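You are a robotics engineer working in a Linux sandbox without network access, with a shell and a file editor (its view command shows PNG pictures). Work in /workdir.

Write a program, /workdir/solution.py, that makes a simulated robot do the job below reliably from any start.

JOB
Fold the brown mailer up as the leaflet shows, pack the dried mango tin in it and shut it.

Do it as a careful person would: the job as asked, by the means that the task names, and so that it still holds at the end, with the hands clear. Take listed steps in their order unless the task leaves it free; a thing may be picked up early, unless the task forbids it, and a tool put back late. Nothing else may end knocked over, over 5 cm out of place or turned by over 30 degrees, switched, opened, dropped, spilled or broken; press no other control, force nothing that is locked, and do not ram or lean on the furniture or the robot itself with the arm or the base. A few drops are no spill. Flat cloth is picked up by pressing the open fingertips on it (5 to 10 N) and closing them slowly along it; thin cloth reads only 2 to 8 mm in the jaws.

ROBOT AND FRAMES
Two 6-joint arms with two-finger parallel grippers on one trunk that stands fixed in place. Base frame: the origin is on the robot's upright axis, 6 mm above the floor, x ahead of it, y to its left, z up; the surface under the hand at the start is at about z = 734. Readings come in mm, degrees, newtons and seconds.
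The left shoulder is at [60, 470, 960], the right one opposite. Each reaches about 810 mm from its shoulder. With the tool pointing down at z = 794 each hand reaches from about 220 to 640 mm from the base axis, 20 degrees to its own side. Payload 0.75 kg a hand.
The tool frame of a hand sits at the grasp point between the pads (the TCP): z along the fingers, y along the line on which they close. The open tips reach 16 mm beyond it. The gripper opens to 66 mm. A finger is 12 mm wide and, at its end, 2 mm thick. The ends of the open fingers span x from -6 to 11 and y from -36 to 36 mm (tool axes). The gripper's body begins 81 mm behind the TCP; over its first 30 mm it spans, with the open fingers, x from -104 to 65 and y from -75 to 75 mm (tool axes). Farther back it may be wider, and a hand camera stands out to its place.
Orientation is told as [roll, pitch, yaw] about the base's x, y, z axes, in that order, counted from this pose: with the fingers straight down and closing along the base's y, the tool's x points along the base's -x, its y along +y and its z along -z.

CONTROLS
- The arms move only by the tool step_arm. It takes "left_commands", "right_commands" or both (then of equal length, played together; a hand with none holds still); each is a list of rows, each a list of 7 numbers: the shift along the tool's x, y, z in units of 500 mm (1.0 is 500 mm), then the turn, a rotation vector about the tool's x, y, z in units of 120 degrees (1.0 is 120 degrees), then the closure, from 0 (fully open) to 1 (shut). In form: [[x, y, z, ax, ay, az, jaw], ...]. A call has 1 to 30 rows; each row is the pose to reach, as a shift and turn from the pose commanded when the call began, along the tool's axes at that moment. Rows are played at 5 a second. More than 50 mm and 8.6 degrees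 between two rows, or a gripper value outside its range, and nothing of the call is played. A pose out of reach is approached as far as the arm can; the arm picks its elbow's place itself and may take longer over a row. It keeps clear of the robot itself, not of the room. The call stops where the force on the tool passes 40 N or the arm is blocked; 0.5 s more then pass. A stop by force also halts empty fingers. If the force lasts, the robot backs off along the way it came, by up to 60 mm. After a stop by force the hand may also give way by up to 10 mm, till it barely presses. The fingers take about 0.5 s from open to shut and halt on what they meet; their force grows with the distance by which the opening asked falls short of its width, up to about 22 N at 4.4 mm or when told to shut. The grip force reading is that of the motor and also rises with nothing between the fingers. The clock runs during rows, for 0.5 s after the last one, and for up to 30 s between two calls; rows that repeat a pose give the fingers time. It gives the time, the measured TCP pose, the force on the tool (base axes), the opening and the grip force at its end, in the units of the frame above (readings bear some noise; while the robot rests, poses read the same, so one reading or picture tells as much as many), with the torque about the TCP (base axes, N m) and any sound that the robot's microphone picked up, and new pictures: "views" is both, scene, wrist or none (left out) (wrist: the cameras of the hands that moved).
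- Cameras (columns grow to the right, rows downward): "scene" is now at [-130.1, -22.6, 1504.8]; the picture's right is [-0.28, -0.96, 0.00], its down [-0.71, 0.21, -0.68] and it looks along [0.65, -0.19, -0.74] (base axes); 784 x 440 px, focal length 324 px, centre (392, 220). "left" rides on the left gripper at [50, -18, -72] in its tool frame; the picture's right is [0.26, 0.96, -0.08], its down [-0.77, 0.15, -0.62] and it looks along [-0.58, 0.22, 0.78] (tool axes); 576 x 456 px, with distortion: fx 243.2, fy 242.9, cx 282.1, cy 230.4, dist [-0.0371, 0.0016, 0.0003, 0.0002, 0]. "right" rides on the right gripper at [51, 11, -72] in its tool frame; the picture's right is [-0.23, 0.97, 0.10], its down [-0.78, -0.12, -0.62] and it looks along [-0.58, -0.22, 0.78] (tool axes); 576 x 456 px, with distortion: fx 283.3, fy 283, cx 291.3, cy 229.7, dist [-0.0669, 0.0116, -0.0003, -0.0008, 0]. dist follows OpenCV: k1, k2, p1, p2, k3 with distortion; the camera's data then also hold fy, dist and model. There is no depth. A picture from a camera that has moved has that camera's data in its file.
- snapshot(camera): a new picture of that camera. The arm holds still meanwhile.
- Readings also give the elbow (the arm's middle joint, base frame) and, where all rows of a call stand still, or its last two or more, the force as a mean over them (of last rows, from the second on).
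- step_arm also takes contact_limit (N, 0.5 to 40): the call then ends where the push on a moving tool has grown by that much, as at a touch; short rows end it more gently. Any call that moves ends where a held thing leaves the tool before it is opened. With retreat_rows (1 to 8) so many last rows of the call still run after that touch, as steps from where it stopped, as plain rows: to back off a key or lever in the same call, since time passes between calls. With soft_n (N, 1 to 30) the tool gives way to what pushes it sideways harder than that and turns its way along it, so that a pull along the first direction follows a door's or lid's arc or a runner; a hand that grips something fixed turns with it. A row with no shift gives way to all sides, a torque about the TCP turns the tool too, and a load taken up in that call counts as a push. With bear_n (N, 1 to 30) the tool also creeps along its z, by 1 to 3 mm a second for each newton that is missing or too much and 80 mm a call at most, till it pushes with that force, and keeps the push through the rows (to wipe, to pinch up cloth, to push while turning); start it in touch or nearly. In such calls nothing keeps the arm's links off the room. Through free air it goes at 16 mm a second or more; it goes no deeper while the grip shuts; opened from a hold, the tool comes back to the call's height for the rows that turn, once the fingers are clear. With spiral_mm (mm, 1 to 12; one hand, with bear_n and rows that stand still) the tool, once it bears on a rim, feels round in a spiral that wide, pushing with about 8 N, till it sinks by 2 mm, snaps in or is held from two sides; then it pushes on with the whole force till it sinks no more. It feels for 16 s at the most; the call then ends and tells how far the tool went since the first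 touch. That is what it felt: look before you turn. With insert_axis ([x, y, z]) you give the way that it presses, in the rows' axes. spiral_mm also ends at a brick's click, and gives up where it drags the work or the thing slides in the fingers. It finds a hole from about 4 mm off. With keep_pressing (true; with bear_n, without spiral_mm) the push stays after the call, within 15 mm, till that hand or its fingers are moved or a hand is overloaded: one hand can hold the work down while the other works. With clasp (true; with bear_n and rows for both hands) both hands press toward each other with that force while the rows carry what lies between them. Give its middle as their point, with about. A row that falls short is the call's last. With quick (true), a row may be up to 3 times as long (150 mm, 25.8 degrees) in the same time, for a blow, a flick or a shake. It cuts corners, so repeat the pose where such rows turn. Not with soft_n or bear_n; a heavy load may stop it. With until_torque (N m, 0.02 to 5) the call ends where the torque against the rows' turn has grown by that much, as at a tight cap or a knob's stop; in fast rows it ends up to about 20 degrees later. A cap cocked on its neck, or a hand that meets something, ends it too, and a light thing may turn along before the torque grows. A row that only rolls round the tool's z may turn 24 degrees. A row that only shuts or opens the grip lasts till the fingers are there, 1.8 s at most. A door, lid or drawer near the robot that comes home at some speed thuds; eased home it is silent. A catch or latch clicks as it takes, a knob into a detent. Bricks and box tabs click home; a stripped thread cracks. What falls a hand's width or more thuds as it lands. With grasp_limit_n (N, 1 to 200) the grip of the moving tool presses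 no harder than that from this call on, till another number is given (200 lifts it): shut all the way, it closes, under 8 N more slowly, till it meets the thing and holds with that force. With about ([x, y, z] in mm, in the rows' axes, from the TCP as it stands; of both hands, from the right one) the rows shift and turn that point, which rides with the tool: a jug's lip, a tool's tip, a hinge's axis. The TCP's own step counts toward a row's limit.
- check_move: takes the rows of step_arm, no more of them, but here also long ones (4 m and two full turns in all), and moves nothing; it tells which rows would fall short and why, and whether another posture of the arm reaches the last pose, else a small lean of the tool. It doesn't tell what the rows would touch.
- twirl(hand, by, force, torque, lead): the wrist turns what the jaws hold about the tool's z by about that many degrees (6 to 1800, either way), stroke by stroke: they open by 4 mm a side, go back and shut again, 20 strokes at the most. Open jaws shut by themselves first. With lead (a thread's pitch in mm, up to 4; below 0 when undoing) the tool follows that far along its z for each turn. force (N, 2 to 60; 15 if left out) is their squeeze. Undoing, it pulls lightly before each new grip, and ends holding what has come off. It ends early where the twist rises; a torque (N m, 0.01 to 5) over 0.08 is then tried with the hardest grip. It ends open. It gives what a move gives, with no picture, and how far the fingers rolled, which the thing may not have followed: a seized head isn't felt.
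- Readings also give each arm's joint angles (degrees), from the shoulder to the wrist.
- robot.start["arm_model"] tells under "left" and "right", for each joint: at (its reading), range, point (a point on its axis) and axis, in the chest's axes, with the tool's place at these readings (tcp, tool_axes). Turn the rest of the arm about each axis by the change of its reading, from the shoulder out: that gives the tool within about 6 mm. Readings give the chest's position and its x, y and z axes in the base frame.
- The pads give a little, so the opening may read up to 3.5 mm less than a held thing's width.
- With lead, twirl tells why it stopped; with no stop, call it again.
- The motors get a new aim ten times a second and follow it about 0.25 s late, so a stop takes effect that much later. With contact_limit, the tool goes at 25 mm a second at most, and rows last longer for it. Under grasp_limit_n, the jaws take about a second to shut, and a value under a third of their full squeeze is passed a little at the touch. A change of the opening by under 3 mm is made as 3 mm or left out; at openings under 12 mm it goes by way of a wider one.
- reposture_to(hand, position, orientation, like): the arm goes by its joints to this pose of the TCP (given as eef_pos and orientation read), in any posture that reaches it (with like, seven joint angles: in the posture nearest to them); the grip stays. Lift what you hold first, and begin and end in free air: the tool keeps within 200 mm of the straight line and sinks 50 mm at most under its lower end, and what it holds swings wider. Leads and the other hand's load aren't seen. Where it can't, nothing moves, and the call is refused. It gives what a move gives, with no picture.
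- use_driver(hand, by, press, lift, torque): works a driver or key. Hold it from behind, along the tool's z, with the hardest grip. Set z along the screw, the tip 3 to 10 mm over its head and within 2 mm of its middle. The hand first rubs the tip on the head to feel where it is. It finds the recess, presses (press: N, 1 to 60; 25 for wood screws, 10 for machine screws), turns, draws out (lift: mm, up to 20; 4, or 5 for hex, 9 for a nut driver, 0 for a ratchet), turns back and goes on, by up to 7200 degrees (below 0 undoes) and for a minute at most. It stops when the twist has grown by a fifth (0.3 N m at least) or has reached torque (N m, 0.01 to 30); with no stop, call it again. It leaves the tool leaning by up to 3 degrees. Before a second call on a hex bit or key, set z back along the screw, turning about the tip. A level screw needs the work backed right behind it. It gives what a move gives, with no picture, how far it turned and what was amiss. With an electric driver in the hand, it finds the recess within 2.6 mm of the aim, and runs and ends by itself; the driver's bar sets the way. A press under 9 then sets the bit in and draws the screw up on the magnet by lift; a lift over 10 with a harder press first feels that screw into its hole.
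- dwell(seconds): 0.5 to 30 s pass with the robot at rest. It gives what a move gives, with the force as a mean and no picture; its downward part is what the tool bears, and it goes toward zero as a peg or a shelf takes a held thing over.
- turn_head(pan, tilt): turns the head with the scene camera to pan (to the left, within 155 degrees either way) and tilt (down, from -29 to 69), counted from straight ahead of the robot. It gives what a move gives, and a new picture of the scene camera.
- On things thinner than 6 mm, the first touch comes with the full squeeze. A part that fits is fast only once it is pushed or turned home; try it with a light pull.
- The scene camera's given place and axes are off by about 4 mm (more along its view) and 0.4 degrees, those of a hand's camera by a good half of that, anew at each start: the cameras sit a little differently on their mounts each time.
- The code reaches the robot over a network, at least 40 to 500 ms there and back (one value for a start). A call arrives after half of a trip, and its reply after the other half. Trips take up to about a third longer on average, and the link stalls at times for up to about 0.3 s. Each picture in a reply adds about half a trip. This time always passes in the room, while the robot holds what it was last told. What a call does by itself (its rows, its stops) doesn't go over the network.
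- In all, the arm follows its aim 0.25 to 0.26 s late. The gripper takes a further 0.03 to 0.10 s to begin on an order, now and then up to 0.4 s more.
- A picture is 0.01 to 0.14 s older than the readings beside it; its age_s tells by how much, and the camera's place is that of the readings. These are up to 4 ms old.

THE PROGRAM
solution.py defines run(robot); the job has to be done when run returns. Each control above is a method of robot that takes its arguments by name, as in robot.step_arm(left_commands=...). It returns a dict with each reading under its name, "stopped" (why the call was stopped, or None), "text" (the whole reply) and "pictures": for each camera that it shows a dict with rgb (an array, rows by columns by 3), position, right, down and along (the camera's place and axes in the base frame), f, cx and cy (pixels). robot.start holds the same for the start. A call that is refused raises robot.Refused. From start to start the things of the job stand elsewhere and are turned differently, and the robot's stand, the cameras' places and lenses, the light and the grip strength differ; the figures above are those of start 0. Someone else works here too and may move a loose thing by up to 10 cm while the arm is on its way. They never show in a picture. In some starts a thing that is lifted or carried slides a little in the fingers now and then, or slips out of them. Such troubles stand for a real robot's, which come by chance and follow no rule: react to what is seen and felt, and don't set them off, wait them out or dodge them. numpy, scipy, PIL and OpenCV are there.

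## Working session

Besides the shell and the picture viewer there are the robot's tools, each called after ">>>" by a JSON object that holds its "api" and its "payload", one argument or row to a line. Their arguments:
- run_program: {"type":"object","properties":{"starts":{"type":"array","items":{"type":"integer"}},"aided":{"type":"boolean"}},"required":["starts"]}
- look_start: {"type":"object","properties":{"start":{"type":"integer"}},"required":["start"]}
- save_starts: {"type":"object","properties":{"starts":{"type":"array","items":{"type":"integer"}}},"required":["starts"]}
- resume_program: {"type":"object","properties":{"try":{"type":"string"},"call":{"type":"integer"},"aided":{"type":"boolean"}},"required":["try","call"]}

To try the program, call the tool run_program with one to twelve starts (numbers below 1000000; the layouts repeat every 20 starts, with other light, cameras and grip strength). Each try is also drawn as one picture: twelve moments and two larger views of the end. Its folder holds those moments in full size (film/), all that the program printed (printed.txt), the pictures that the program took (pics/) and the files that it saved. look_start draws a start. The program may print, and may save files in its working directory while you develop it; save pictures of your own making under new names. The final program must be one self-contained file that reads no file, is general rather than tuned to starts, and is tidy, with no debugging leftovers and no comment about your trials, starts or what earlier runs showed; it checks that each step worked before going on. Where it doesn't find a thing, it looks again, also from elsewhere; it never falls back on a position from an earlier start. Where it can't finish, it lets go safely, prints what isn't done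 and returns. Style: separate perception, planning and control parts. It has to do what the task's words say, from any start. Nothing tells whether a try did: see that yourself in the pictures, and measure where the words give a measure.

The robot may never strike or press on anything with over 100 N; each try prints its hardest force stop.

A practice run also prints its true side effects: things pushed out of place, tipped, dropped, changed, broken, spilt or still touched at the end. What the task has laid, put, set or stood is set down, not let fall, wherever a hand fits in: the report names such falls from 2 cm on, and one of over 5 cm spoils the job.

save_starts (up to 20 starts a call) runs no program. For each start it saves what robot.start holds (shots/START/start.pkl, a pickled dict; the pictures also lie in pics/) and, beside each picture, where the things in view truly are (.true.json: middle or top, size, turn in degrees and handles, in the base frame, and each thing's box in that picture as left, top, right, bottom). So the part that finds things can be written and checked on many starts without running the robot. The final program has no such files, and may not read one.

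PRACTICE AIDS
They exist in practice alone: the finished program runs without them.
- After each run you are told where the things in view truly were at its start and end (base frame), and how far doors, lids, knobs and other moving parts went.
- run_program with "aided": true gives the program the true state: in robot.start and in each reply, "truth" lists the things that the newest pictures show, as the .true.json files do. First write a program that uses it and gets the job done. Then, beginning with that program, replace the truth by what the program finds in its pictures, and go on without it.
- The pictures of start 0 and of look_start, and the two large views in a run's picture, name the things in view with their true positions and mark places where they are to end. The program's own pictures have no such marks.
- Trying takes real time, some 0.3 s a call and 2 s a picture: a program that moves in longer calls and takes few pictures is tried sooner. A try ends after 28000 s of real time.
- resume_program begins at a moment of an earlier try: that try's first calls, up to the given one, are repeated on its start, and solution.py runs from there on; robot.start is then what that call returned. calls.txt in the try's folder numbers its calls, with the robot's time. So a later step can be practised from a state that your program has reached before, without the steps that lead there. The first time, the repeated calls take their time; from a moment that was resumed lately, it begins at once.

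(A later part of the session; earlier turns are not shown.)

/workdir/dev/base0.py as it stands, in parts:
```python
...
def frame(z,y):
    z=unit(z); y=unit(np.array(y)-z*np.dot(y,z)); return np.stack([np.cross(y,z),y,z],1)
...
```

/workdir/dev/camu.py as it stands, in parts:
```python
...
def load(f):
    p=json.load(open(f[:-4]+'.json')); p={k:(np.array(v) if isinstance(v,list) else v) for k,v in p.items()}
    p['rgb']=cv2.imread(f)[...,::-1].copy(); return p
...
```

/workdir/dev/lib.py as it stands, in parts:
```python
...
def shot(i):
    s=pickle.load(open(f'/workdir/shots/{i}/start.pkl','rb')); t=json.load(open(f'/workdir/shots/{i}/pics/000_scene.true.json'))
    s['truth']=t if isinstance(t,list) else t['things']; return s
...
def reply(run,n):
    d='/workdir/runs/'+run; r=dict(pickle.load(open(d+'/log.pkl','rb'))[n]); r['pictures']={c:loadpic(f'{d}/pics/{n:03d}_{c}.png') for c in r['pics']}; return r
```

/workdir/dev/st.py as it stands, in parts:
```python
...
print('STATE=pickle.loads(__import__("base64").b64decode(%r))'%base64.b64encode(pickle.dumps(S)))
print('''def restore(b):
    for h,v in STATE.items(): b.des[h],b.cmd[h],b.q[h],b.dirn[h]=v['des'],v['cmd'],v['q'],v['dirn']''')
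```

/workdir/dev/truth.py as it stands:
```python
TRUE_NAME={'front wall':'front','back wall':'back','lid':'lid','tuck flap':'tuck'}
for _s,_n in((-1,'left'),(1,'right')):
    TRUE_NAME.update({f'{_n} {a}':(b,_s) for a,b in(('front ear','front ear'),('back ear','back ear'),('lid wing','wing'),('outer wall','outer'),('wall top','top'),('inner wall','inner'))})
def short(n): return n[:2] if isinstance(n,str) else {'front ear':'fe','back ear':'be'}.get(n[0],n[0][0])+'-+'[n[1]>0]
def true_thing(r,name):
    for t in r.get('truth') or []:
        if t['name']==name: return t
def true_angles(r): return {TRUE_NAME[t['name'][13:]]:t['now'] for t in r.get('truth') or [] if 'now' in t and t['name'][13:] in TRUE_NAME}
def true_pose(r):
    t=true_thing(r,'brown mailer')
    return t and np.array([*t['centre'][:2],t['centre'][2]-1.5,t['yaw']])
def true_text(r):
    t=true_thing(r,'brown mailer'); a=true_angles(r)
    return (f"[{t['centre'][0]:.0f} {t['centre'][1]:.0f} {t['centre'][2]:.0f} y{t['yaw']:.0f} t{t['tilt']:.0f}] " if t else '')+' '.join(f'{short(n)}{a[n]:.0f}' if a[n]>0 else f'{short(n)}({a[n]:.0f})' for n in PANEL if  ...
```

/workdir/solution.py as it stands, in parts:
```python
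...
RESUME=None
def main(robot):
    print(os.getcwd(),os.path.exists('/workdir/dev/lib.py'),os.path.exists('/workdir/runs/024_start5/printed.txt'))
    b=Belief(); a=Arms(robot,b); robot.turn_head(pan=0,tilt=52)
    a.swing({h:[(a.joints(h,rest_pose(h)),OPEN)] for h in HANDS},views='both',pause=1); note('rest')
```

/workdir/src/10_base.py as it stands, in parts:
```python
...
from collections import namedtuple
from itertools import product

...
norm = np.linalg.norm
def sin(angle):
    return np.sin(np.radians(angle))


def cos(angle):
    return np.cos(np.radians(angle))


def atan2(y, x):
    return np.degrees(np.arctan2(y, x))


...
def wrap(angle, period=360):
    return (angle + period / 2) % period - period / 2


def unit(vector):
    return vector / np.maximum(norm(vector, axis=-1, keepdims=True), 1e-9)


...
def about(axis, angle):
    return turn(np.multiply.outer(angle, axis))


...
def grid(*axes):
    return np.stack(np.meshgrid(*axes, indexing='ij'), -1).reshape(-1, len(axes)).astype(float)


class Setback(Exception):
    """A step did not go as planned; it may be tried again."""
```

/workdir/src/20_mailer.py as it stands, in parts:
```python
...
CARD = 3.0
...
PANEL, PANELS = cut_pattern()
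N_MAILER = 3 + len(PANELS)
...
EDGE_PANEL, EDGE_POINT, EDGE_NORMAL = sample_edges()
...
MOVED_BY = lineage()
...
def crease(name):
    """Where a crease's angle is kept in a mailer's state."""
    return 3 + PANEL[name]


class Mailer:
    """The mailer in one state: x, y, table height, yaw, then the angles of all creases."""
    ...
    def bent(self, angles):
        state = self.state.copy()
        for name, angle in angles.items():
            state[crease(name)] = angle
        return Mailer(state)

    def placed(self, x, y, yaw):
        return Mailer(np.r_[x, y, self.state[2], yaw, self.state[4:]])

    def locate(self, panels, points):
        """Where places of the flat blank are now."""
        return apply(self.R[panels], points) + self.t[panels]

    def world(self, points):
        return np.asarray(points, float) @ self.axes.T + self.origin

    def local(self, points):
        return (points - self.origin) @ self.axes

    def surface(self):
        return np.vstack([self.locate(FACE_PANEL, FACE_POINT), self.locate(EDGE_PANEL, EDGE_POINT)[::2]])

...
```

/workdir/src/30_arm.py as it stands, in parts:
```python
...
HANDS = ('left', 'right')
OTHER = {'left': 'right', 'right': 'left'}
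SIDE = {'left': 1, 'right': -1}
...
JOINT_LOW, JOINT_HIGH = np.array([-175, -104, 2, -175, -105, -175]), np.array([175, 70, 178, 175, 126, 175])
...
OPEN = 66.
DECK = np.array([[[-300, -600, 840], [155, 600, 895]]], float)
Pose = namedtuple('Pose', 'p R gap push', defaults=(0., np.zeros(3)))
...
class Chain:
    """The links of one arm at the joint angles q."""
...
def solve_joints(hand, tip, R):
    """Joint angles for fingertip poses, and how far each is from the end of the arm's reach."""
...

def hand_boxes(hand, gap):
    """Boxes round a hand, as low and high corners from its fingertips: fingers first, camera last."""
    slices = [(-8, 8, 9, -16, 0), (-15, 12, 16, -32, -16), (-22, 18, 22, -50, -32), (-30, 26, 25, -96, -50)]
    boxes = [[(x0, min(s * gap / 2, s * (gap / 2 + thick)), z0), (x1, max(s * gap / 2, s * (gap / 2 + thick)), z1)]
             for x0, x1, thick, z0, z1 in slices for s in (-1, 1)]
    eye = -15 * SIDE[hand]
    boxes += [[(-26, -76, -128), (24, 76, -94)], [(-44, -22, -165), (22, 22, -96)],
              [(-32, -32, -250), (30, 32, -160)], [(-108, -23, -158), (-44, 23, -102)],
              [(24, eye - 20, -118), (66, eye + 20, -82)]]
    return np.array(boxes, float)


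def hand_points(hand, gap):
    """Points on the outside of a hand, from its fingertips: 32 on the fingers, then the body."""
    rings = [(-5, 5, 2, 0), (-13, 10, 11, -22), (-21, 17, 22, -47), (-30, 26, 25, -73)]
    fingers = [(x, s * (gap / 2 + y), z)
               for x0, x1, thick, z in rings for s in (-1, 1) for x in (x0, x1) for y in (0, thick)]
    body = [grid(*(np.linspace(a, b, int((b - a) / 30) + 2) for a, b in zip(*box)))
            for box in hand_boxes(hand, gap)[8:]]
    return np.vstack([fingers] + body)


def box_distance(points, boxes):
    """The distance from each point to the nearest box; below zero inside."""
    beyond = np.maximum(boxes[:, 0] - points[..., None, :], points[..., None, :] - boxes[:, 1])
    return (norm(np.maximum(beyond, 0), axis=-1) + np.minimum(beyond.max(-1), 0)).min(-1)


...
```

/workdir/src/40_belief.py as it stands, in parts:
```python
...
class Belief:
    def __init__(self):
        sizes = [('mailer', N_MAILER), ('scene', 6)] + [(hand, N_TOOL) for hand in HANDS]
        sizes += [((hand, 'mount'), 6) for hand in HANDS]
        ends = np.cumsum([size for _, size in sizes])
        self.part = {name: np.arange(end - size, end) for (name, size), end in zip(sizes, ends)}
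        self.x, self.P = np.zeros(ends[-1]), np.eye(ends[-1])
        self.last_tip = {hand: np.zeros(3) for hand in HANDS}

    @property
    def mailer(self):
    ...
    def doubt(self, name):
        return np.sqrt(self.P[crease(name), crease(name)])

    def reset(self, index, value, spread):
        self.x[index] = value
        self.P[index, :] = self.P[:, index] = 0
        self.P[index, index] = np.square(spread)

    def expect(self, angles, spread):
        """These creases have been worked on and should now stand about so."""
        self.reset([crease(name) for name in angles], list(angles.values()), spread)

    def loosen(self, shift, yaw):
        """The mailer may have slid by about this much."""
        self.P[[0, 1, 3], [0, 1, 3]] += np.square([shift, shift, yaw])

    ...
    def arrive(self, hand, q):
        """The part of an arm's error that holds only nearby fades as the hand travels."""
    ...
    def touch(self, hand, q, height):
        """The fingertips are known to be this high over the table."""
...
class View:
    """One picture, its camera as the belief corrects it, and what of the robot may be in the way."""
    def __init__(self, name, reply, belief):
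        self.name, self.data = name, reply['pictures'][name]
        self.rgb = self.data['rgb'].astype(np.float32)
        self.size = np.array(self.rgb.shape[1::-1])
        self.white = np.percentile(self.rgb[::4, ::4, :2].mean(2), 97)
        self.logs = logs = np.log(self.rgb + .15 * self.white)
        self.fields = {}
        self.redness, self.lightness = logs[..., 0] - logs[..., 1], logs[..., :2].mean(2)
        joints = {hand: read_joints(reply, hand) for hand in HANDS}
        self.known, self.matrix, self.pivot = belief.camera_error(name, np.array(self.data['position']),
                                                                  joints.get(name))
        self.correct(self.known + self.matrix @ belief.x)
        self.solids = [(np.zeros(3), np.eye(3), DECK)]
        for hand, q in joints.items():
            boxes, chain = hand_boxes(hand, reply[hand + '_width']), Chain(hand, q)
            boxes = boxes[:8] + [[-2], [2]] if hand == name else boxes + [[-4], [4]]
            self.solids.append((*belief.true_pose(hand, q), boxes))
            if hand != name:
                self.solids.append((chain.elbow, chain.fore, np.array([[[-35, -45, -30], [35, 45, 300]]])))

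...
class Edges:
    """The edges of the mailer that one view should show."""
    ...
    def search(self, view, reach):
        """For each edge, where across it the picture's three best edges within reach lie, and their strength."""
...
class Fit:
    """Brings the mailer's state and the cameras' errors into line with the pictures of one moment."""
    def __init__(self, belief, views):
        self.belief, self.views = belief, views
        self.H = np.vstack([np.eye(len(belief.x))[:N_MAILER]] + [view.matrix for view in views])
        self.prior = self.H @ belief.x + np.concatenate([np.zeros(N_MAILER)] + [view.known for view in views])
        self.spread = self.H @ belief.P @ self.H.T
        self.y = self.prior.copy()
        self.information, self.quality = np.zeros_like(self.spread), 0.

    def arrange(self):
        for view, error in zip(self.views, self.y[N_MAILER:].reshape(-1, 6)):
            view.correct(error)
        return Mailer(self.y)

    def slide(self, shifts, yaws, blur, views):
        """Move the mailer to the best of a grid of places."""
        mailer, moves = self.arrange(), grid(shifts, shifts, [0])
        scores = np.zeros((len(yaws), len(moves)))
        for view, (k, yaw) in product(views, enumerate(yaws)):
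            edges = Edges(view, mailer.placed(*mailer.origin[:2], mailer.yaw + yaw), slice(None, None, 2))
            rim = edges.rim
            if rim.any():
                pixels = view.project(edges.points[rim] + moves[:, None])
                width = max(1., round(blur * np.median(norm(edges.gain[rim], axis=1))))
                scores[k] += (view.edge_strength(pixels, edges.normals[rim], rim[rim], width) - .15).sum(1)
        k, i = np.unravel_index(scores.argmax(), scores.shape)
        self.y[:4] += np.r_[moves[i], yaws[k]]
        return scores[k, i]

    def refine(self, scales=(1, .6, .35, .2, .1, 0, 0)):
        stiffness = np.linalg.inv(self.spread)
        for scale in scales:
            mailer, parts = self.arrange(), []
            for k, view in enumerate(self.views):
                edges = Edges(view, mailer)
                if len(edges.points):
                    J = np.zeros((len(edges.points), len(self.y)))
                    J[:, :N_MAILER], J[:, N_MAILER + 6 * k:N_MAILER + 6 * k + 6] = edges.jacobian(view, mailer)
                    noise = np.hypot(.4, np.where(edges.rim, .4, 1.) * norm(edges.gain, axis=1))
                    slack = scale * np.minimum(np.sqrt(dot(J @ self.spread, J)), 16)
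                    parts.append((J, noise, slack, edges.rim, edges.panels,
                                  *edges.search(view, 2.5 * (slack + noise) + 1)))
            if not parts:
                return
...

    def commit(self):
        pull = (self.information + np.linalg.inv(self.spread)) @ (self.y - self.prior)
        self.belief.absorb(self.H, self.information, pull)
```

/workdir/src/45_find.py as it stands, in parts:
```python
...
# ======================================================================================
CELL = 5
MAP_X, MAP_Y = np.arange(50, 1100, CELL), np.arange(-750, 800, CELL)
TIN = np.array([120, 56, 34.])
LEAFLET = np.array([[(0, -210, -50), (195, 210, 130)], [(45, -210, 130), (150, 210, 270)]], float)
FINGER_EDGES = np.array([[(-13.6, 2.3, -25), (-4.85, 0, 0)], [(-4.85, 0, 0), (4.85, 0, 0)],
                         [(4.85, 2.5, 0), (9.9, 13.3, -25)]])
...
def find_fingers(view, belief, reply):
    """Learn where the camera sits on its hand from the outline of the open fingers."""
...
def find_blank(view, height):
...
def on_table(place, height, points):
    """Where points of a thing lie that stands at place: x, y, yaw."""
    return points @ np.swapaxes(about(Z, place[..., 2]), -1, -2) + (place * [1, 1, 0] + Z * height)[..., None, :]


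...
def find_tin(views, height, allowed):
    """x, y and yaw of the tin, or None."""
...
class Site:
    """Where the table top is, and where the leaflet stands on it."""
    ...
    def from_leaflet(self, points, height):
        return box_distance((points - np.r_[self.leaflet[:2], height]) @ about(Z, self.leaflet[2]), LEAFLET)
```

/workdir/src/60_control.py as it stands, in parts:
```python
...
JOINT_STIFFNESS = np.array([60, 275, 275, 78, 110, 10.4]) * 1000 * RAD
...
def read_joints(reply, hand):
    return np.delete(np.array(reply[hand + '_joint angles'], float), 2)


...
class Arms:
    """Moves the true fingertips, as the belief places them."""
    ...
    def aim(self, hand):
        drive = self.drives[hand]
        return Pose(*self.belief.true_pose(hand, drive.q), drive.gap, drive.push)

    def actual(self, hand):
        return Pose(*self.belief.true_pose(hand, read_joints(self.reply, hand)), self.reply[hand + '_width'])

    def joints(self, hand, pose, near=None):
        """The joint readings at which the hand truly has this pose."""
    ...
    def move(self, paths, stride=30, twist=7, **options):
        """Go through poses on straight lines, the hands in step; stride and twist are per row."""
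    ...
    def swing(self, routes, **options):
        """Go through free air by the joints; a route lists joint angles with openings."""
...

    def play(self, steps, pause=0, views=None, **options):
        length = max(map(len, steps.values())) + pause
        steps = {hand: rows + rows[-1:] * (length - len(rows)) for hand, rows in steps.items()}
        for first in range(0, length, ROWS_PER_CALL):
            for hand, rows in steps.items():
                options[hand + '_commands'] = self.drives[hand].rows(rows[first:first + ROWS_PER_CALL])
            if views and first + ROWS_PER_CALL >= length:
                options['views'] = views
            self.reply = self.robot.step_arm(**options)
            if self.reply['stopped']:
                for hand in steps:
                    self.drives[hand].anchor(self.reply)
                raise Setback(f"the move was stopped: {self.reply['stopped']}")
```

```bash
cd /workdir; python3 - <<'E'
import re
def sub(f,a,b):
    s=open(f).read(); assert a in s,(f,a); open(f,'w').write(s.replace(a,b,1))
sub('src/10_base.py','from itertools import product','from functools import lru_cache\nfrom itertools import product')
sub('src/30_arm.py','def hand_boxes(hand, gap):','@lru_cache(maxsize=512)\ndef hand_boxes(hand, gap):')
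sub('src/30_arm.py','def hand_points(hand, gap):','@lru_cache(maxsize=512)\ndef hand_points(hand, gap):')
sub('src/20_mailer.py','''    def locate(self''','''    def unplaced(self):
        return Mailer(np.r_[0, 0, 0, 0, self.state[4:]])

    def locate(self''')
sub('src/40_belief.py','''        self.last_tip = {hand: np.zeros(3) for hand in HANDS}
''','''        self.last_tip = {hand: np.zeros(3) for hand in HANDS}
        self.site = self.tin = None
''')
sub('src/40_belief.py','''        for hand, q in joints.items():
            boxes, chain''','''        if belief.tin is not None:
            self.solids.append((np.r_[belief.tin[:2], belief.x[2]], about(Z, belief.tin[2]), TIN_BOX))
        for hand, q in joints.items():
            boxes, chain''')
sub('src/45_find.py','TIN = np.array([120, 56, 34.])\n','TIN = np.array([120, 56, 34.])\nTIN_BOX = np.array([[[-.5, -.5, 0], [.5, .5, 1]]]) * TIN\n')
sub('src/40_belief.py','''    def refine(self''','''    def scan(self, name, angles):
        """Set one crease to the angle at which the pictures show its panel's edges best."""
        mailer, scores = self.arrange(), np.zeros(len(angles))
        for view, (k, angle) in product(self.views, enumerate(angles)):
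            edges = Edges(view, mailer.bent({name: angle}), EDGE_PANEL == PANEL[name])
            if len(edges.points):
                scores[k] += (edges.search(view, 1 + norm(edges.gain, axis=1))[1][:, 0] - .3).sum()
        self.y[crease(name)] = angles[scores.argmax()]
        return scores

    def refine(self''')
E
cat > src/50_plan.py <<'E'
# ======================================================================================
# Planning: the paths of the fingers, in the mailer's own frame
# ======================================================================================
HOLD, FEEL = 14., 5.
HOVER = 25.


def attitude(hand, heading=0., lean=0., back=0., spin=0.):
    """Tool axes: leaning to the hand's own side and back toward the robot, then turned by heading."""
    s = SIDE[hand]
    return about(Z, heading) @ about(X, -s * lean) @ about(Y, -back) @ about(Z, -s * spin) * [-1, 1, -1]


def rest_pose(hand):
    return Pose(np.array([270, 370 * SIDE[hand], 975.]), attitude(hand, spin=70), OPEN)


def in_world(pose, mailer):
    return Pose(mailer.world(pose.p), mailer.axes @ pose.R, pose.gap, mailer.axes @ pose.push)


def shifted(pose, shift):
    return Pose(pose.p + shift, pose.R, pose.gap)


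class Hinge:
    """Polar coordinates round one crease, at some place along it."""

    def __init__(self, mailer, name, along):
        own, panel = mailer.unplaced(), PANELS[PANEL[name]]
        self.centre = own.locate(panel.parent, panel.pivot + along * abs(np.cross(panel.out, Z)))
        self.out, self.up = own.R[panel.parent] @ panel.out, own.R[panel.parent][:, 2]

    def radial(self, angle):
        return cos(angle) * self.out + sin(angle) * self.up

    def at(self, radius, angle, behind=0.):
        return self.centre + radius * self.radial(angle) - behind * self.radial(angle + 90)


def spatula(hand, out, tip, gap=OPEN, push=np.zeros(3), lean=54, back=0):
    """A hand that leans toward out, with the tip of its lower finger at tip."""
    R = attitude(hand, atan2(out[1], out[0]) - 90 * SIDE[hand], lean, back)
    return Pose(tip - SIDE[hand] * R[:, 1] * gap / 2, R, gap, push)


def prise_path(hand, hinge, reach, angle):
    """From the table, catch the edge of a flat flap and bend it up, so that it stays a little off the table."""
    path = [(hinge.at(reach + 9, 0), -FEEL * Z), (hinge.at(reach - 3, 0), -3 * Z - 5 * hinge.out)]
    path += [(hinge.at(reach - 3 - 4 * share, angle * share), -3 * hinge.out) for share in (.15, .4, .7, 1)]
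    path += [(hinge.at(reach + 10, angle), 0 * Z), (hinge.at(reach + 12, 0) + 2 * Z, 0 * Z)]
    return [spatula(hand, hinge.out, tip, push=push) for tip, push in path]


def fold_path(hand, hinge, radius, first, last, gap=OPEN):
    """Push a flap round its crease, against its spring."""
    angles = np.linspace(first, last, int((last - first) / 15) + 2)
    return [spatula(hand, hinge.out, np.maximum(hinge.at(radius, angle, 3), [-999, -999, 3]),
                    OPEN if angle < 100 else gap, hinge.radial(angle + 90) * angle / radius) for angle in angles]


E
cat > src/55_choose.py <<'E'
# ======================================================================================
# Planning: choosing among poses and places.  A cost of 0 is roomy; one of 100 is tight.
# ======================================================================================
BLANK_MIDDLE = np.array([0, 55., 0])


def lack(distance, margin):
    return np.maximum(margin - distance, 0) ** 2


def thinned(points, spacing=10):
    return points[np.unique(np.round(points / spacing), axis=0, return_index=True)[1]]


def body(hand, pose):
    return hand_points(hand, round(pose.gap)) @ pose.R.T + pose.p


def strain(hand, p, R):
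    """The cost of nearing the joints' limits, a straight wrist or a straight arm."""
    q, spare = solve_joints(hand, p, R)
    room = np.minimum(q - JOINT_LOW, JOINT_HIGH - q)
    return lack(room * [1, 3, 1, .5, 1, 1], 15).sum(-1) + lack(abs(q[..., 4]), 18) + lack(spare, 15)


def crowding(hand, pose, points, margin, fingers=True):
    """The cost of a hand's nearing these points."""
    points = (points - pose.p) @ pose.R
    points = points[(abs(points - [-20, 0, -125]) < np.add([88, 76, 125], margin)).all(1)]
    boxes = hand_boxes(hand, round(pose.gap))[0 if fingers else 8:]
    return lack(box_distance(points, boxes).min(), margin) if len(points) else 0.


def slid(mailer, shift, yaw):
    """The mailer shifted, and turned about the middle of its blank."""
    turned = mailer.placed(0, 0, mailer.yaw + yaw)
    return mailer.placed(*(mailer.world(BLANK_MIDDLE) + shift - turned.world(BLANK_MIDDLE))[:2], turned.yaw)


class Planner:
    def __init__(self, belief):
        self.belief = belief

    def tin_points(self, place=None):
        place = self.belief.tin if place is None else place
        if place is None:
            return np.zeros((0, 3))
        return on_table(place, self.belief.x[2], grid(np.linspace(-.5, .5, 7), [-.5, 0, .5], [0, .5, 1]) * TIN)

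    def room(self, hand, pose):
        """The cost of a hand's nearing the table, the robot's deck or the leaflet."""
        points, height, site = body(hand, pose), self.belief.x[2], self.belief.site
        cost = lack(points[32:, 2].min() - height, 12) + lack(box_distance(points, DECK).min(), 20)
        return cost + (lack(site.from_leaflet(points, height).min(), 25) if site else 0)

    def effort(self, hand, poses):
        return max(strain(hand, pose.p, pose.R) + self.room(hand, pose) for pose in poses)

    def footing(self, mailer):
        """The cost of the mailer's nearing the leaflet or the table's edge."""
        site, rim = self.belief.site, mailer.locate(EDGE_PANEL[::4], EDGE_POINT[::4])
        inland = site.inland(rim)
        return (lack(site.from_leaflet(rim, mailer.origin[2]).min(), 20) + lack(inland, 20).mean() / 20
                + lack(inland[EDGE_PANEL[::4] == 0].min(), 20) / 10)

    def route(self, hand, start, goal, obstacles):
        """Poses between which the arm can swing by its joints from start to goal."""
        def cost(poses):
            worst = 0
            for a, b in zip(poses, poses[1:]):
                (qa, _), (qb, _) = solve_joints(hand, a.p, a.R), solve_joints(hand, b.p, b.R)
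                for share in np.linspace(0, 1, int(norm(b.p - a.p) / 20 + norm(qb - qa) / 15) + 3)[1:]:
                    chain = Chain(hand, qa + (qb - qa) * share)
                    pose = Pose(chain.tip, chain.R, a.gap + (b.gap - a.gap) * share)
                    worst = max(worst, self.room(hand, pose) + crowding(hand, pose, obstacles, 12)
                                + lack(body(hand, pose)[:, 2].min() - self.belief.x[2], 12))
            return worst + sum(strain(hand, pose.p, pose.R) for pose in poses[1:-1]) / 10

        lifts = [None] + [Z * up + Y * SIDE[hand] * out for up, out in ((40, 0), (30, 70), (100, 30), (160, 100))]
        best, unavoidable = (np.inf,), max(cost([start, start]), cost([goal, goal]))
        for i, k in sorted(product(range(len(lifts)), repeat=2), key=sum):
            poses = [start] + [shifted(pose, lifts[n]) for pose, n in ((start, i), (goal, k)) if n] + [goal]
            best = min(best, (cost(poses) + i + k, i, k, poses))
            if best[0] <= unavoidable + i + k + 2:
                break
        return best[-1][1:]

    def holder(self, hand, spots, states, other_poses):
        """How to press on one of these spots, clear of the other hand and of the card as it moves."""
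        mailer = states[0]
        other = thinned(np.vstack([body(OTHER[hand], in_world(pose, mailer)) for pose in other_poses]))
        card = thinned(np.vstack([state.surface() for state in states] + [self.tin_points()]))
        card = card[card[:, 2] > mailer.origin[2] + 10]

        def cost(pose):
            pose = in_world(pose, mailer)
            return (self.effort(hand, [pose, shifted(pose, HOVER * Z)]) + crowding(hand, pose, other, 30) / 4
                    + crowding(hand, pose, card, 16) / 2)

        options = [Pose(np.r_[spot, CARD + 1], attitude(hand, -mailer.yaw, lean, back), 0, -HOLD * Z)
                   for spot, lean, back in product(spots, (40, 30, 20, 10, 0), (0, 15))]
        return min(options, key=cost)

    def drag(self, goal):
        """The next stroke that slides the flat blank toward goal: a spot for each hand, and the blank's states."""
        mailer = self.belief.mailer
        shift, yaw = goal.world(BLANK_MIDDLE) - mailer.world(BLANK_MIDDLE), wrap(goal.yaw - mailer.yaw)
        spots = np.vstack([grid([-55, 0, 55], [-30, 30, 83, 135, 195], [CARD + 1]),
                           grid([-117, 117], [-30, 30], [CARD + 1]), grid([-55, 55], [-84], [CARD + 1])])
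        apart, options = norm(spots[:, None] - spots, axis=-1), []
        for share, angle in product((1, .5, 0), {np.clip(yaw, -most, most) for most in (110, 80, 50, 25, 0)}):
            states = [slid(mailer, shift * share * t, angle * t) for t in np.linspace(0, 1, 13)]
            cost = max(map(self.footing, states[1:])) - share * norm(shift) - 2 * abs(angle)
            single = {hand: np.array([self.effort(hand, [drag_pose(hand, state, spot) for state in states[::6]])
                                      + sum(lack(self.belief.site.inland(state.world(spot)), 30) for state in states[::6])
                                      for spot in spots]) for hand in HANDS}
            y = np.array([state.world(spots)[:, 1] for state in states])
            pairs = (single['left'][:, None] + single['right'] + lack((y[:, :, None] - y[:, None]).min(0), 80)
                     + lack(apart, 170) / 50 + abs(apart - 200) / 50)
            left, right = np.unravel_index(pairs.argmin(), pairs.shape)
            options.append((cost + pairs.min(), {'left': spots[left], 'right': spots[right]}, states))
            for hand in HANDS if angle == 0 else ():
                alone = single[hand] + norm(spots - BLANK_MIDDLE, axis=1) / 20
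                options.append((cost + alone.min() + 30, {hand: spots[alone.argmin()]}, states))
        return min((option for option in options if norm(option[2][-1].state - mailer.state) > 1),
                   key=lambda option: option[0])[1:]

    def station(self, mailer, yaws, middle, trials):
        """Where the mailer should lie, near one of these yaws, for the hands to take the trial poses."""
        def cost(state):
            return (self.footing(state) + norm(state.origin - mailer.origin) / 50 + abs(wrap(state.yaw - mailer.yaw)) / 10
                    + sum(self.effort(hand, [in_world(pose, state)])
                          + lack(self.belief.site.inland(state.world(pose.p)), 30) for hand, pose in trials(state)))

        def centred(x, y, yaw):
            return mailer.placed(*(np.array([x, y]) - mailer.placed(0, 0, yaw).world(middle)[:2]), yaw)

        places = grid(np.arange(270, 440, 20), [-60, -30, 0, 30, 60], np.add.outer(yaws, [-12, 0, 12]).ravel())
        costs = np.array([cost(centred(*place)) for place in places])
        near = np.exp(-.5 * norm((places[:, None] - places) / [12, 15, 6], axis=-1) ** 2)
        return centred(*places[(near @ np.minimum(costs, costs.min() + 300) / near.sum(1)).argmin()])


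def drag_pose(hand, mailer, spot):
    return Pose(mailer.world(spot), attitude(hand, lean=35), 0, -12 * Z)


E
```

```text
(no output)
```

```bash
cd /workdir; cat > dev/sub.py <<'E'
def sub(f,a,b):
    f='/workdir/src/'+[x for x in __import__('os').listdir('/workdir/src') if x.startswith(str(f))][0]
    s=open(f).read(); assert s.count(a)==1,(f,a,s.count(a)); open(f,'w').write(s.replace(a,b,1))
def redef(f,head,new):
    """replace the def/class that starts with head (incl. its indentation)"""
    import re
    f='/workdir/src/'+[x for x in __import__('os').listdir('/workdir/src') if x.startswith(str(f))][0]
    L=open(f).read().split('\n'); I=[i for i,l in enumerate(L) if l.startswith(head)]; assert len(I)==1,(head,I); i=I[0]
    ind=len(head)-len(head.lstrip()); j=i+1
    while j<len(L) and (not L[j].strip() or len(L[j])-len(L[j].lstrip())>ind): j+=1
    while not L[j-1].strip(): j-=1
    if not new:
        while j<len(L) and not L[j].strip(): j+=1
    open(f,'w').write('\n'.join(L[:i]+(new.strip('\n').split('\n') if new else [])+L[j:]))
E
python3 - <<'E'
exec(open('/workdir/dev/sub.py').read())
sub(40,'''        self.prior = self.H @ belief.x + np.concatenate([np.zeros(N_MAILER)] + [view.known for view in views])
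        self.spread = self.H @ belief.P @ self.H.T
        self.y = self.prior.copy()
        self.information, self.quality = np.zeros_like(self.spread), 0.
''','''        self.consult()
        self.y = self.prior.copy()
        self.information, self.quality = np.zeros_like(self.spread), 0.

    def consult(self):
        """Take the prior from the belief; panels beyond a vaguely known crease are left out of the fit."""
        belief = self.belief
        self.prior = self.H @ belief.x + np.concatenate([np.zeros(N_MAILER)] + [view.known for view in self.views])
        self.spread = self.H @ belief.P @ self.H.T
        self.vague = [name for name in list(PANEL)[1:] if belief.doubt(name) > 5]
        self.chosen = ~MOVED_BY[:, [PANEL[name] for name in self.vague]].any(1)[EDGE_PANEL]
''')
sub(40,"mailer.yaw + yaw), slice(None, None, 2))","mailer.yaw + yaw), np.flatnonzero(self.chosen)[::2])")
sub(40,"edges = Edges(view, mailer)\n","edges = Edges(view, mailer, self.chosen)\n")
sub(40,'''    def commit(self):''','''    def measure_creases(self):
        for name in self.vague:
            reach = 2.5 * self.belief.doubt(name)
            self.scan(name, self.y[crease(name)] + np.arange(-reach, reach + 1, 2.))
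            self.belief.expect({name: self.y[crease(name)]}, 2.5)
        self.consult()
        self.refine((.5, .2, 0, 0))

    def commit(self):''')
sub(60,'''    def play(self''','''    def bears(self, hand):
        """Whether something holds the fingertips up from where the motors would take them."""
        drive = self.drives[hand]
        free = Chain(hand, drive.q + Chain(hand, drive.q).levers @ drive.push / JOINT_STIFFNESS)
        return Chain(hand, read_joints(self.reply, hand)).tip[2] - free.tip[2] > 3

    def land(self, poses):
        """Lower the fingertips till they bear on what lies at these poses, and learn their height from it."""
        depths = dict.fromkeys(poses, 3)
        while max(depths.values()) < 20:
            self.move({hand: [Pose(pose.p - depths[hand] * Z, pose.R, pose.gap, -6 * Z)]
                       for hand, pose in poses.items()}, stride=9)
            floating = [hand for hand in poses if not self.bears(hand)]
            if not floating:
                for hand, pose in poses.items():
                    if self.actual(hand).p[2] > pose.p[2] + 10:
                        raise Setback(f'the {hand} hand came down on something')
                for hand, height in [(hand, pose.p[2] - self.belief.x[2]) for hand, pose in poses.items()]:
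                    self.belief.touch(hand, read_joints(self.reply, hand), height)
                return
            depths.update({hand: depths[hand] + 4 for hand in floating})
        raise Setback('the fingers found nothing to bear on')

    def pictures(self):
        self.play({hand: [(drive.q, drive.gap, drive.push)] for hand, drive in self.drives.items()}, views='both')
        return self.reply

    def play(self''')
E
cat > src/47_eyes.py <<'E'
class Eyes:
    """Keeps the belief up to date from the pictures of all three cameras."""

    def __init__(self, belief):
        self.belief = belief

    def views(self, reply):
        for hand in HANDS:
            self.belief.arrive(hand, read_joints(reply, hand))
        return [View(name, reply, self.belief) for name in ('scene',) + HANDS]

    def survey(self, reply):
        """Find the flat blank, the table, the leaflet and the tin with nothing known before."""
        belief, views = self.belief, self.views(reply)
        x, y, yaw = find_blank(views[0], TABLE_HEIGHT)
        creases = np.zeros(N_MAILER - 4)
        belief.reset(belief.part['mailer'], np.r_[x, y, TABLE_HEIGHT, yaw, creases], np.r_[12, 10, 14, 3, creases + .3])
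        for chosen in (views[:1], views):
            fit = Fit(belief, chosen)
            fit.refine()
            if fit.quality < .45:
                raise Setback('the flat mailer is not to be seen')
            fit.commit()
        belief.site = Site(views, belief.mailer)
        belief.tin = find_tin(views, belief.x[2], belief.site.free)

    def track(self, reply):
        """Find the mailer again, near where it was or else farther off, and measure the creases in doubt."""
        belief, views = self.belief, self.views(reply)
        fit = Fit(belief, views)
        fit.refine()
        for reach, yaw, step in ((30, 12, 3), (120, 42, 6)):
            if fit.quality > .6:
                break
            belief.loosen(reach / 2, yaw / 2)
            other = Fit(belief, views)
            other.slide(np.arange(-reach, reach + 1, step), np.arange(-yaw, yaw + 1, step / 2), step * .6, views)
            other.refine((.6, .35, .2, .1, 0, 0))
            fit = other
        if fit.quality < .45:
            raise Setback('the mailer is not where it should be')
        if fit.vague:
            fit.measure_creases()
        fit.commit()
        return fit


E
python3 - <<'E'
exec(open('/workdir/dev/sub.py').read())
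sub(45,"CELL = 5\n","TABLE_HEIGHT = 740\nCELL = 5\n")
sub(50,'''def in_world''','''def watch_pose(hand, focus):
    return Pose(np.array([max(focus[0] - 90, 265), focus[1] + 200 * SIDE[hand], focus[2] + 150]),
                attitude(hand, lean=12, spin=50), OPEN)


def in_world''')
E
cat > src/70_job.py <<'E'
# ======================================================================================
# The job
# ======================================================================================
class Job:
    def __init__(self, robot):
        self.robot, self.belief = robot, Belief()
        self.arms, self.eyes, self.plan = Arms(robot, self.belief), Eyes(self.belief), Planner(self.belief)

    @property
    def mailer(self):
        return self.belief.mailer

    def look(self):
        return self.eyes.track(self.arms.pictures())

    def hand_at(self, direction):
        """The hand on the side to which this direction of the mailer points."""
        return 'left' if (self.mailer.axes @ direction)[1] > 0 else 'right'

    def travel(self, goals):
        routes = {}
        for hand, goal in goals.items():
            other = OTHER[hand]
            obstacles = [body(other, goals.get(other, self.arms.aim(other))), self.plan.tin_points(), self.mailer.surface()]
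            poses = self.plan.route(hand, self.arms.aim(hand), goal, np.vstack(obstacles))
            routes[hand] = [(self.arms.joints(hand, pose), pose.gap) for pose in poses]
        self.arms.swing(routes)

    def follow(self, paths, **options):
        """Move along paths that are given in the mailer's frame."""
        mailer = self.mailer
        self.arms.move({hand: [in_world(pose, mailer) for pose in path] for hand, path in paths.items()}, **options)

    def approach(self, poses):
        before = self.mailer
        self.travel({hand: in_world(pose, before) for hand, pose in poses.items()})
        self.look()
        if norm((self.mailer.state - before.state)[:4] * [1, 1, 0, 3]) > 20:
            raise Setback('the mailer has been moved')

    def touch_down(self, poses):
        self.approach({hand: shifted(pose, HOVER * Z) for hand, pose in poses.items()})
        self.arms.land({hand: in_world(pose, self.mailer) for hand, pose in poses.items()})
        self.follow({hand: [pose] for hand, pose in poses.items()})

    def lift_off(self, hands):
        self.arms.move({hand: [shifted(self.arms.aim(hand), rise * Z) for rise in (2, HOVER)] for hand in hands})

    def stand_back(self, focus):
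        self.travel({hand: watch_pose(hand, self.mailer.world(focus) * [1, .7, 1]) for hand in HANDS})
        return self.look()

    def survey(self):
        for hand in HANDS:
            find_fingers(View(hand, self.robot.start, self.belief), self.belief, self.robot.start)
        self.travel({hand: rest_pose(hand) for hand in HANDS})
        self.robot.turn_head(pan=0, tilt=52)
        self.eyes.survey(self.arms.pictures())
        self.crosswise = self.plan.station(self.mailer, (0, 180), (0, 65, 0), crosswise_trials)

    def drag_blank(self):
        goal = self.crosswise
        for _ in range(8):
            miss = self.mailer.world(BLANK_MIDDLE) - goal.world(BLANK_MIDDLE)
            if norm(miss / [15, 30, 999]) < 1 and abs(wrap(self.mailer.yaw - goal.yaw)) < 6:
                return
            spots, states = self.plan.drag(goal)
            own = self.mailer.unplaced()
            self.touch_down({hand: Pose(spot, self.mailer.axes.T @ drag_pose(hand, own, spot).R, 0, -12 * Z)
                             for hand, spot in spots.items()})
            self.arms.move(drag_paths(spots, [self.mailer.placed(*state.origin[:2], state.yaw) for state in states]), stride=15)
            self.belief.reset([0, 1, 3], states[-1].state[[0, 1, 3]], [8, 8, 4])
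            self.lift_off(spots)
            self.stand_back(BLANK_MIDDLE)

    def bend_flap(self, name, reach, along, angle, spots):
        hinge = Hinge(self.mailer, name, along)
        hand = self.hand_at(hinge.out)
        prise = prise_path(hand, hinge, reach, 32)
        fold = fold_path(hand, hinge, .68 * reach, 0, angle)
        holder = self.plan.holder(OTHER[hand], spots, [self.mailer.bent({name: a}) for a in (90, 125, angle)], prise[:1] + fold[::2])
        self.touch_down({hand: prise[0], OTHER[hand]: holder})
        self.follow({hand: prise[1:-2]}, stride=6)
        self.follow({hand: prise[-2:]}, stride=10)
        self.follow({hand: fold}, stride=12)
        self.follow({hand: [shifted(pose, 0) for pose in fold[:len(fold) // 3:-2]] + [shifted(fold[len(fold) // 3], 40 * hinge.out + 20 * Z)]})
        self.lift_off([OTHER[hand]])
        self.belief.expect({name: .54 * angle}, 15)
        self.belief.loosen(3, 1.5)
        self.stand_back(hinge.centre)

    def crease_tuck(self):
        self.bend_flap('tuck', 47.3, 0, 125, grid([-30, 0, 30], [125, 150]))

    def raise_front(self):
        self.bend_flap('front', 54.8, 28, 162, grid([0, 28], [20, 40]))


def crosswise_trials(mailer):
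    back = 'left' if mailer.axes[1, 1] > 0 else 'right'
    return [(back, spatula(back, Y, np.array([0, v, 2]))) for v in (278, 20)] + [
        (OTHER[back], spatula(OTHER[back], -Y, np.array([0, v, 2]))) for v in (-122, -20)] + [
        (OTHER[back], Pose(np.array([0, 125, 4]), attitude(OTHER[back], -mailer.yaw, 40)))]


def drag_paths(spots, states):
    """Each hand presses on its spot, pulls along against the table's friction and keeps the blank taut."""
    paths, middle = {}, np.mean(list(spots.values()), 0)
    for hand, spot in spots.items():
        paths[hand] = [drag_pose(hand, b, spot)._replace(
            push=4 * unit(b.world(spot) - a.world(spot)) + b.axes @ unit(spot - middle) * 1.5 - 12 * Z)
            for a, b in zip(states, states[1:])]
    return paths


E
cat > dev/harness.py <<'E'
# ---------------- development harness (not part of the final program)
import pickle,copy,os,sys,traceback,time
class Tap:
    verbose=False
    def __init__(s,robot,n=0): s._r=robot; s.start=robot.start; s.Refused=robot.Refused; s.n=n; s.log={}; s.keep(robot.start); s.job=None
    def keep(s,r): s.last=r; s.log[s.n]={**{k:v for k,v in r.items() if k not in('pictures','arm_model')},'pics':list(r.get('pictures') or [])}
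    def snap(s):
        j=s.job
        if j:
            b=dict(j.belief.__dict__); b['P']=b['P'].copy(); b['x']=b['x'].copy(); b['last_tip']=dict(b['last_tip']); b['site']=b['site'] and b['site'].__dict__
            s.log[s.n]['state']=(b,{h:copy.deepcopy(d.__dict__) for h,d in j.arms.drives.items()},{k:(('M',v.state) if isinstance(v,Mailer) else ('V',copy.deepcopy(v))) for k,v in j.__dict__.items() if k not in('robot','belief','arms','eyes','plan')})
    def __getattr__(s,name):
        def f(**k):
            s.snap()
            r=getattr(s._r,name)(**k); s.n+=1; s.keep(r); s.log[s.n]['call']=(name,k)
            for l in r['text'].split('\n'):
                if any(w in l for w in('sound','heard','leant','stopped','click')): print('   !',s.n,l[:170])
            if Tap.verbose and name=='step_arm' and not k.get('views'):
                j=s.job; m=j.mailer
                note(*[f"{h[0]}{m.local(j.belief.true_pose(h,read_joints(r,h))[0]).round().astype(int)}e{((j.belief.true_pose(h,read_joints(r,h))[0]-j.arms.aim(h).p)@m.axes).round().astype(int)}w{r[h+'_width']:.0f}F{r[h+'_wrist_force'][2]:.0f}".replace('  ',' ').replace('  ',' ').replace('[ ','[') for h in HANDS if h+'_commands' in k])
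            return r
        return f
TAP=None
def note(*a):
    print(f"#{TAP.n} {TAP.last['time']:.0f}s",*a,'|',true_text(TAP.last))
def belief_text(m): return f"[{m.origin[0]:.0f} {m.origin[1]:.0f} {m.origin[2]+1.5:.0f} y{wrap(m.yaw):.0f}] "+' '.join(f'{short(n)}{m[n]:.0f}' if m[n]>0 else f'{short(n)}({m[n]:.0f})' for n in list(PANEL)[1:] if abs(m[n])>2)
_track=Eyes.track
def _tr(self,*a,**k):
    try: f=_track(self,*a,**k)
    except Setback as e: note('LOOK FAILED',e); raise
    note(f'look q{f.quality:.2f}',belief_text(self.belief.mailer)); return f
Eyes.track=_tr
def restore(j,state):
    b,d,o=state; j.belief.__dict__.update(copy.deepcopy(b))
    if b['site']: j.belief.site=Site.__new__(Site); j.belief.site.__dict__.update(b['site'])
    for h in HANDS: j.arms.drives[h].__dict__.update(d[h])
    for k,(t,v) in o.items(): setattr(j,k,Mailer(v) if t=='M' else v)
def run(robot):
    global TAP
    np.set_printoptions(suppress=True,precision=1,linewidth=200)
    TAP=Tap(robot,RESUME[1] if RESUME else 0)
    try:
        j=TAP.job=Job(TAP)
        if RESUME: restore(j,pickle.load(open(f'/workdir/runs/{RESUME[0]}/log.pkl','rb'))[RESUME[1]]['state'])
        main(j)
    except Exception: traceback.print_exc(file=sys.stdout)
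    TAP.snap(); pickle.dump(TAP.log,open('log.pkl','wb')); print(' '*2500)
E
sed -i 's/abs(a\[n\])>.5/abs(a[n])>2/' dev/truth.py
cat >> dev/lib.py <<'E'
def job_at(run,n):
    """the job as it was after call n had been dealt with"""
    g={}; src=open('/workdir/dev/harness.py').read(); i=src.index('def restore'); k=src.index('def run')
    import copy; globals()['copy']=copy; exec(src[i:k],globals())
    r=reply(run,n)
    class R: start=r
    j=Job(R); restore(j,r['state']); return j
E
python3 - <<'E'
exec(open('/workdir/dev/lib.py').read())
for i in (0,5,8,11,12,17,7):
    s=shot(i)
    class R: start=s
    j=Job(R); j.eyes.survey(s); t0=time.time()
    g=j.plan.station(j.mailer,(0,180),(0,65,0),crosswise_trials); t1=time.time()
    print(i,j.mailer.state[:4],g.state[:4],'cost',j.plan.footing(g),[round(j.plan.effort(h,[in_world(p,g)])) for h,p in crosswise_trials(g)],round(t1-t0,1))
    for k in range(4):
        if norm((j.mailer.state-g.state)[:2])<2: break
        t1=time.time(); sp,st=j.plan.drag(g); print('   ',{h:v[:2] for h,v in sp.items()},st[-1].state[:4],round(time.time()-t1,1)); j.belief.x[:4]=st[-1].state[:4]
E
```

```text
0 [364.81 128.64 734.64  48.23] [363.51  -3.58 734.64  12.  ] cost 2.132605791091919 [0, 0, 0, 0, 0] 0.4
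    {'left': array([55., 83.]), 'right': array([-55., -84.])} [363.51  -3.58 734.64  12.  ] 0.3
5 [392.05 146.63 748.51 -19.37] [443.51 -63.58 748.51  12.  ] cost 1.6499698162078857 [0, 0, 0, 0, 0] 0.4
    {'left': array([-55.,  83.]), 'right': array([ 55., -84.])} [443.51 -63.58 748.51  12.  ] 0.3
8 [463.59 149.2  744.63 -25.6 ] [363.51  63.58 744.63 168.  ] cost 19.106447219848633 [0, 0, 0, 0, 0] 0.4
    {'left': array([-55., 135.]), 'right': array([-55., -84.])} [377.22  69.38 744.63 -50.6 ] 0.5
    {'left': array([-117.,   30.]), 'right': array([ 55., -30.])} [ 344.14   92.83  744.63 -130.6 ] 0.5
    {'left': array([-117.,  -30.]), 'right': array([ 0., 83.])} [ 397.33  110.83  744.63 -192.  ] 0.4
    {'left': array([-55., -84.]), 'right': array([55., 83.])} [ 363.51   63.58  744.63 -192.  ] 0.1
11 [308.73 228.78 746.68 -69.15] [ 296.49 -123.58  746.68  -12.  ] cost 1.0486444807611406e-05 [0, 0, 0, 0, 0] 0.4
    {'left': array([-55.,  83.]), 'right': array([ 55., -84.])} [ 296.49 -123.58  746.68  -12.  ] 0.4
12 [440.03 387.3  743.17 155.32] [443.51 123.58 743.17 168.  ] cost 0.0 [0, 0, 0, 0, 0] 0.4
    {'left': array([ 0., 30.])} [455.05 119.76 743.17 155.32] 0.2
    {'left': array([-55., -84.]), 'right': array([55., 83.])} [443.51 123.58 743.17 168.  ] 0.2
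17 [ 274.15  331.73  744.17 -120.04] [316.49 123.58 744.17 192.  ] cost 3.6895034313201904 [0, 0, 0, 0, 0] 0.4
    {'left': array([ 0., 30.])} [ 280.31   97.32  744.17 -120.04] 0.3
    {'left': array([-117.,   30.]), 'right': array([ 55., 135.])} [ 316.49  123.58  744.17 -168.  ] 0.3
7 [ 456.42  -25.88  732.37 -145.5 ] [443.51   3.58 732.37 168.  ] cost 123.53192138671875 [0, 0, 0, 0, 61] 0.4
    {'left': array([-55., -84.]), 'right': array([55., 83.])} [ 471.26   -6.92  732.37 -192.  ] 0.3
    {'left': array([-55., -84.]), 'right': array([55., 83.])} [ 457.39   -1.67  732.37 -192.  ] 0.1
    {'left': array([-55., -84.]), 'right': array([55., 83.])} [ 450.45    0.96  732.37 -192.  ] 0.1
    {'left': array([-55., -84.]), 'right': array([55., 83.])} [ 446.98    2.27  732.37 -192.  ] 0.1
```

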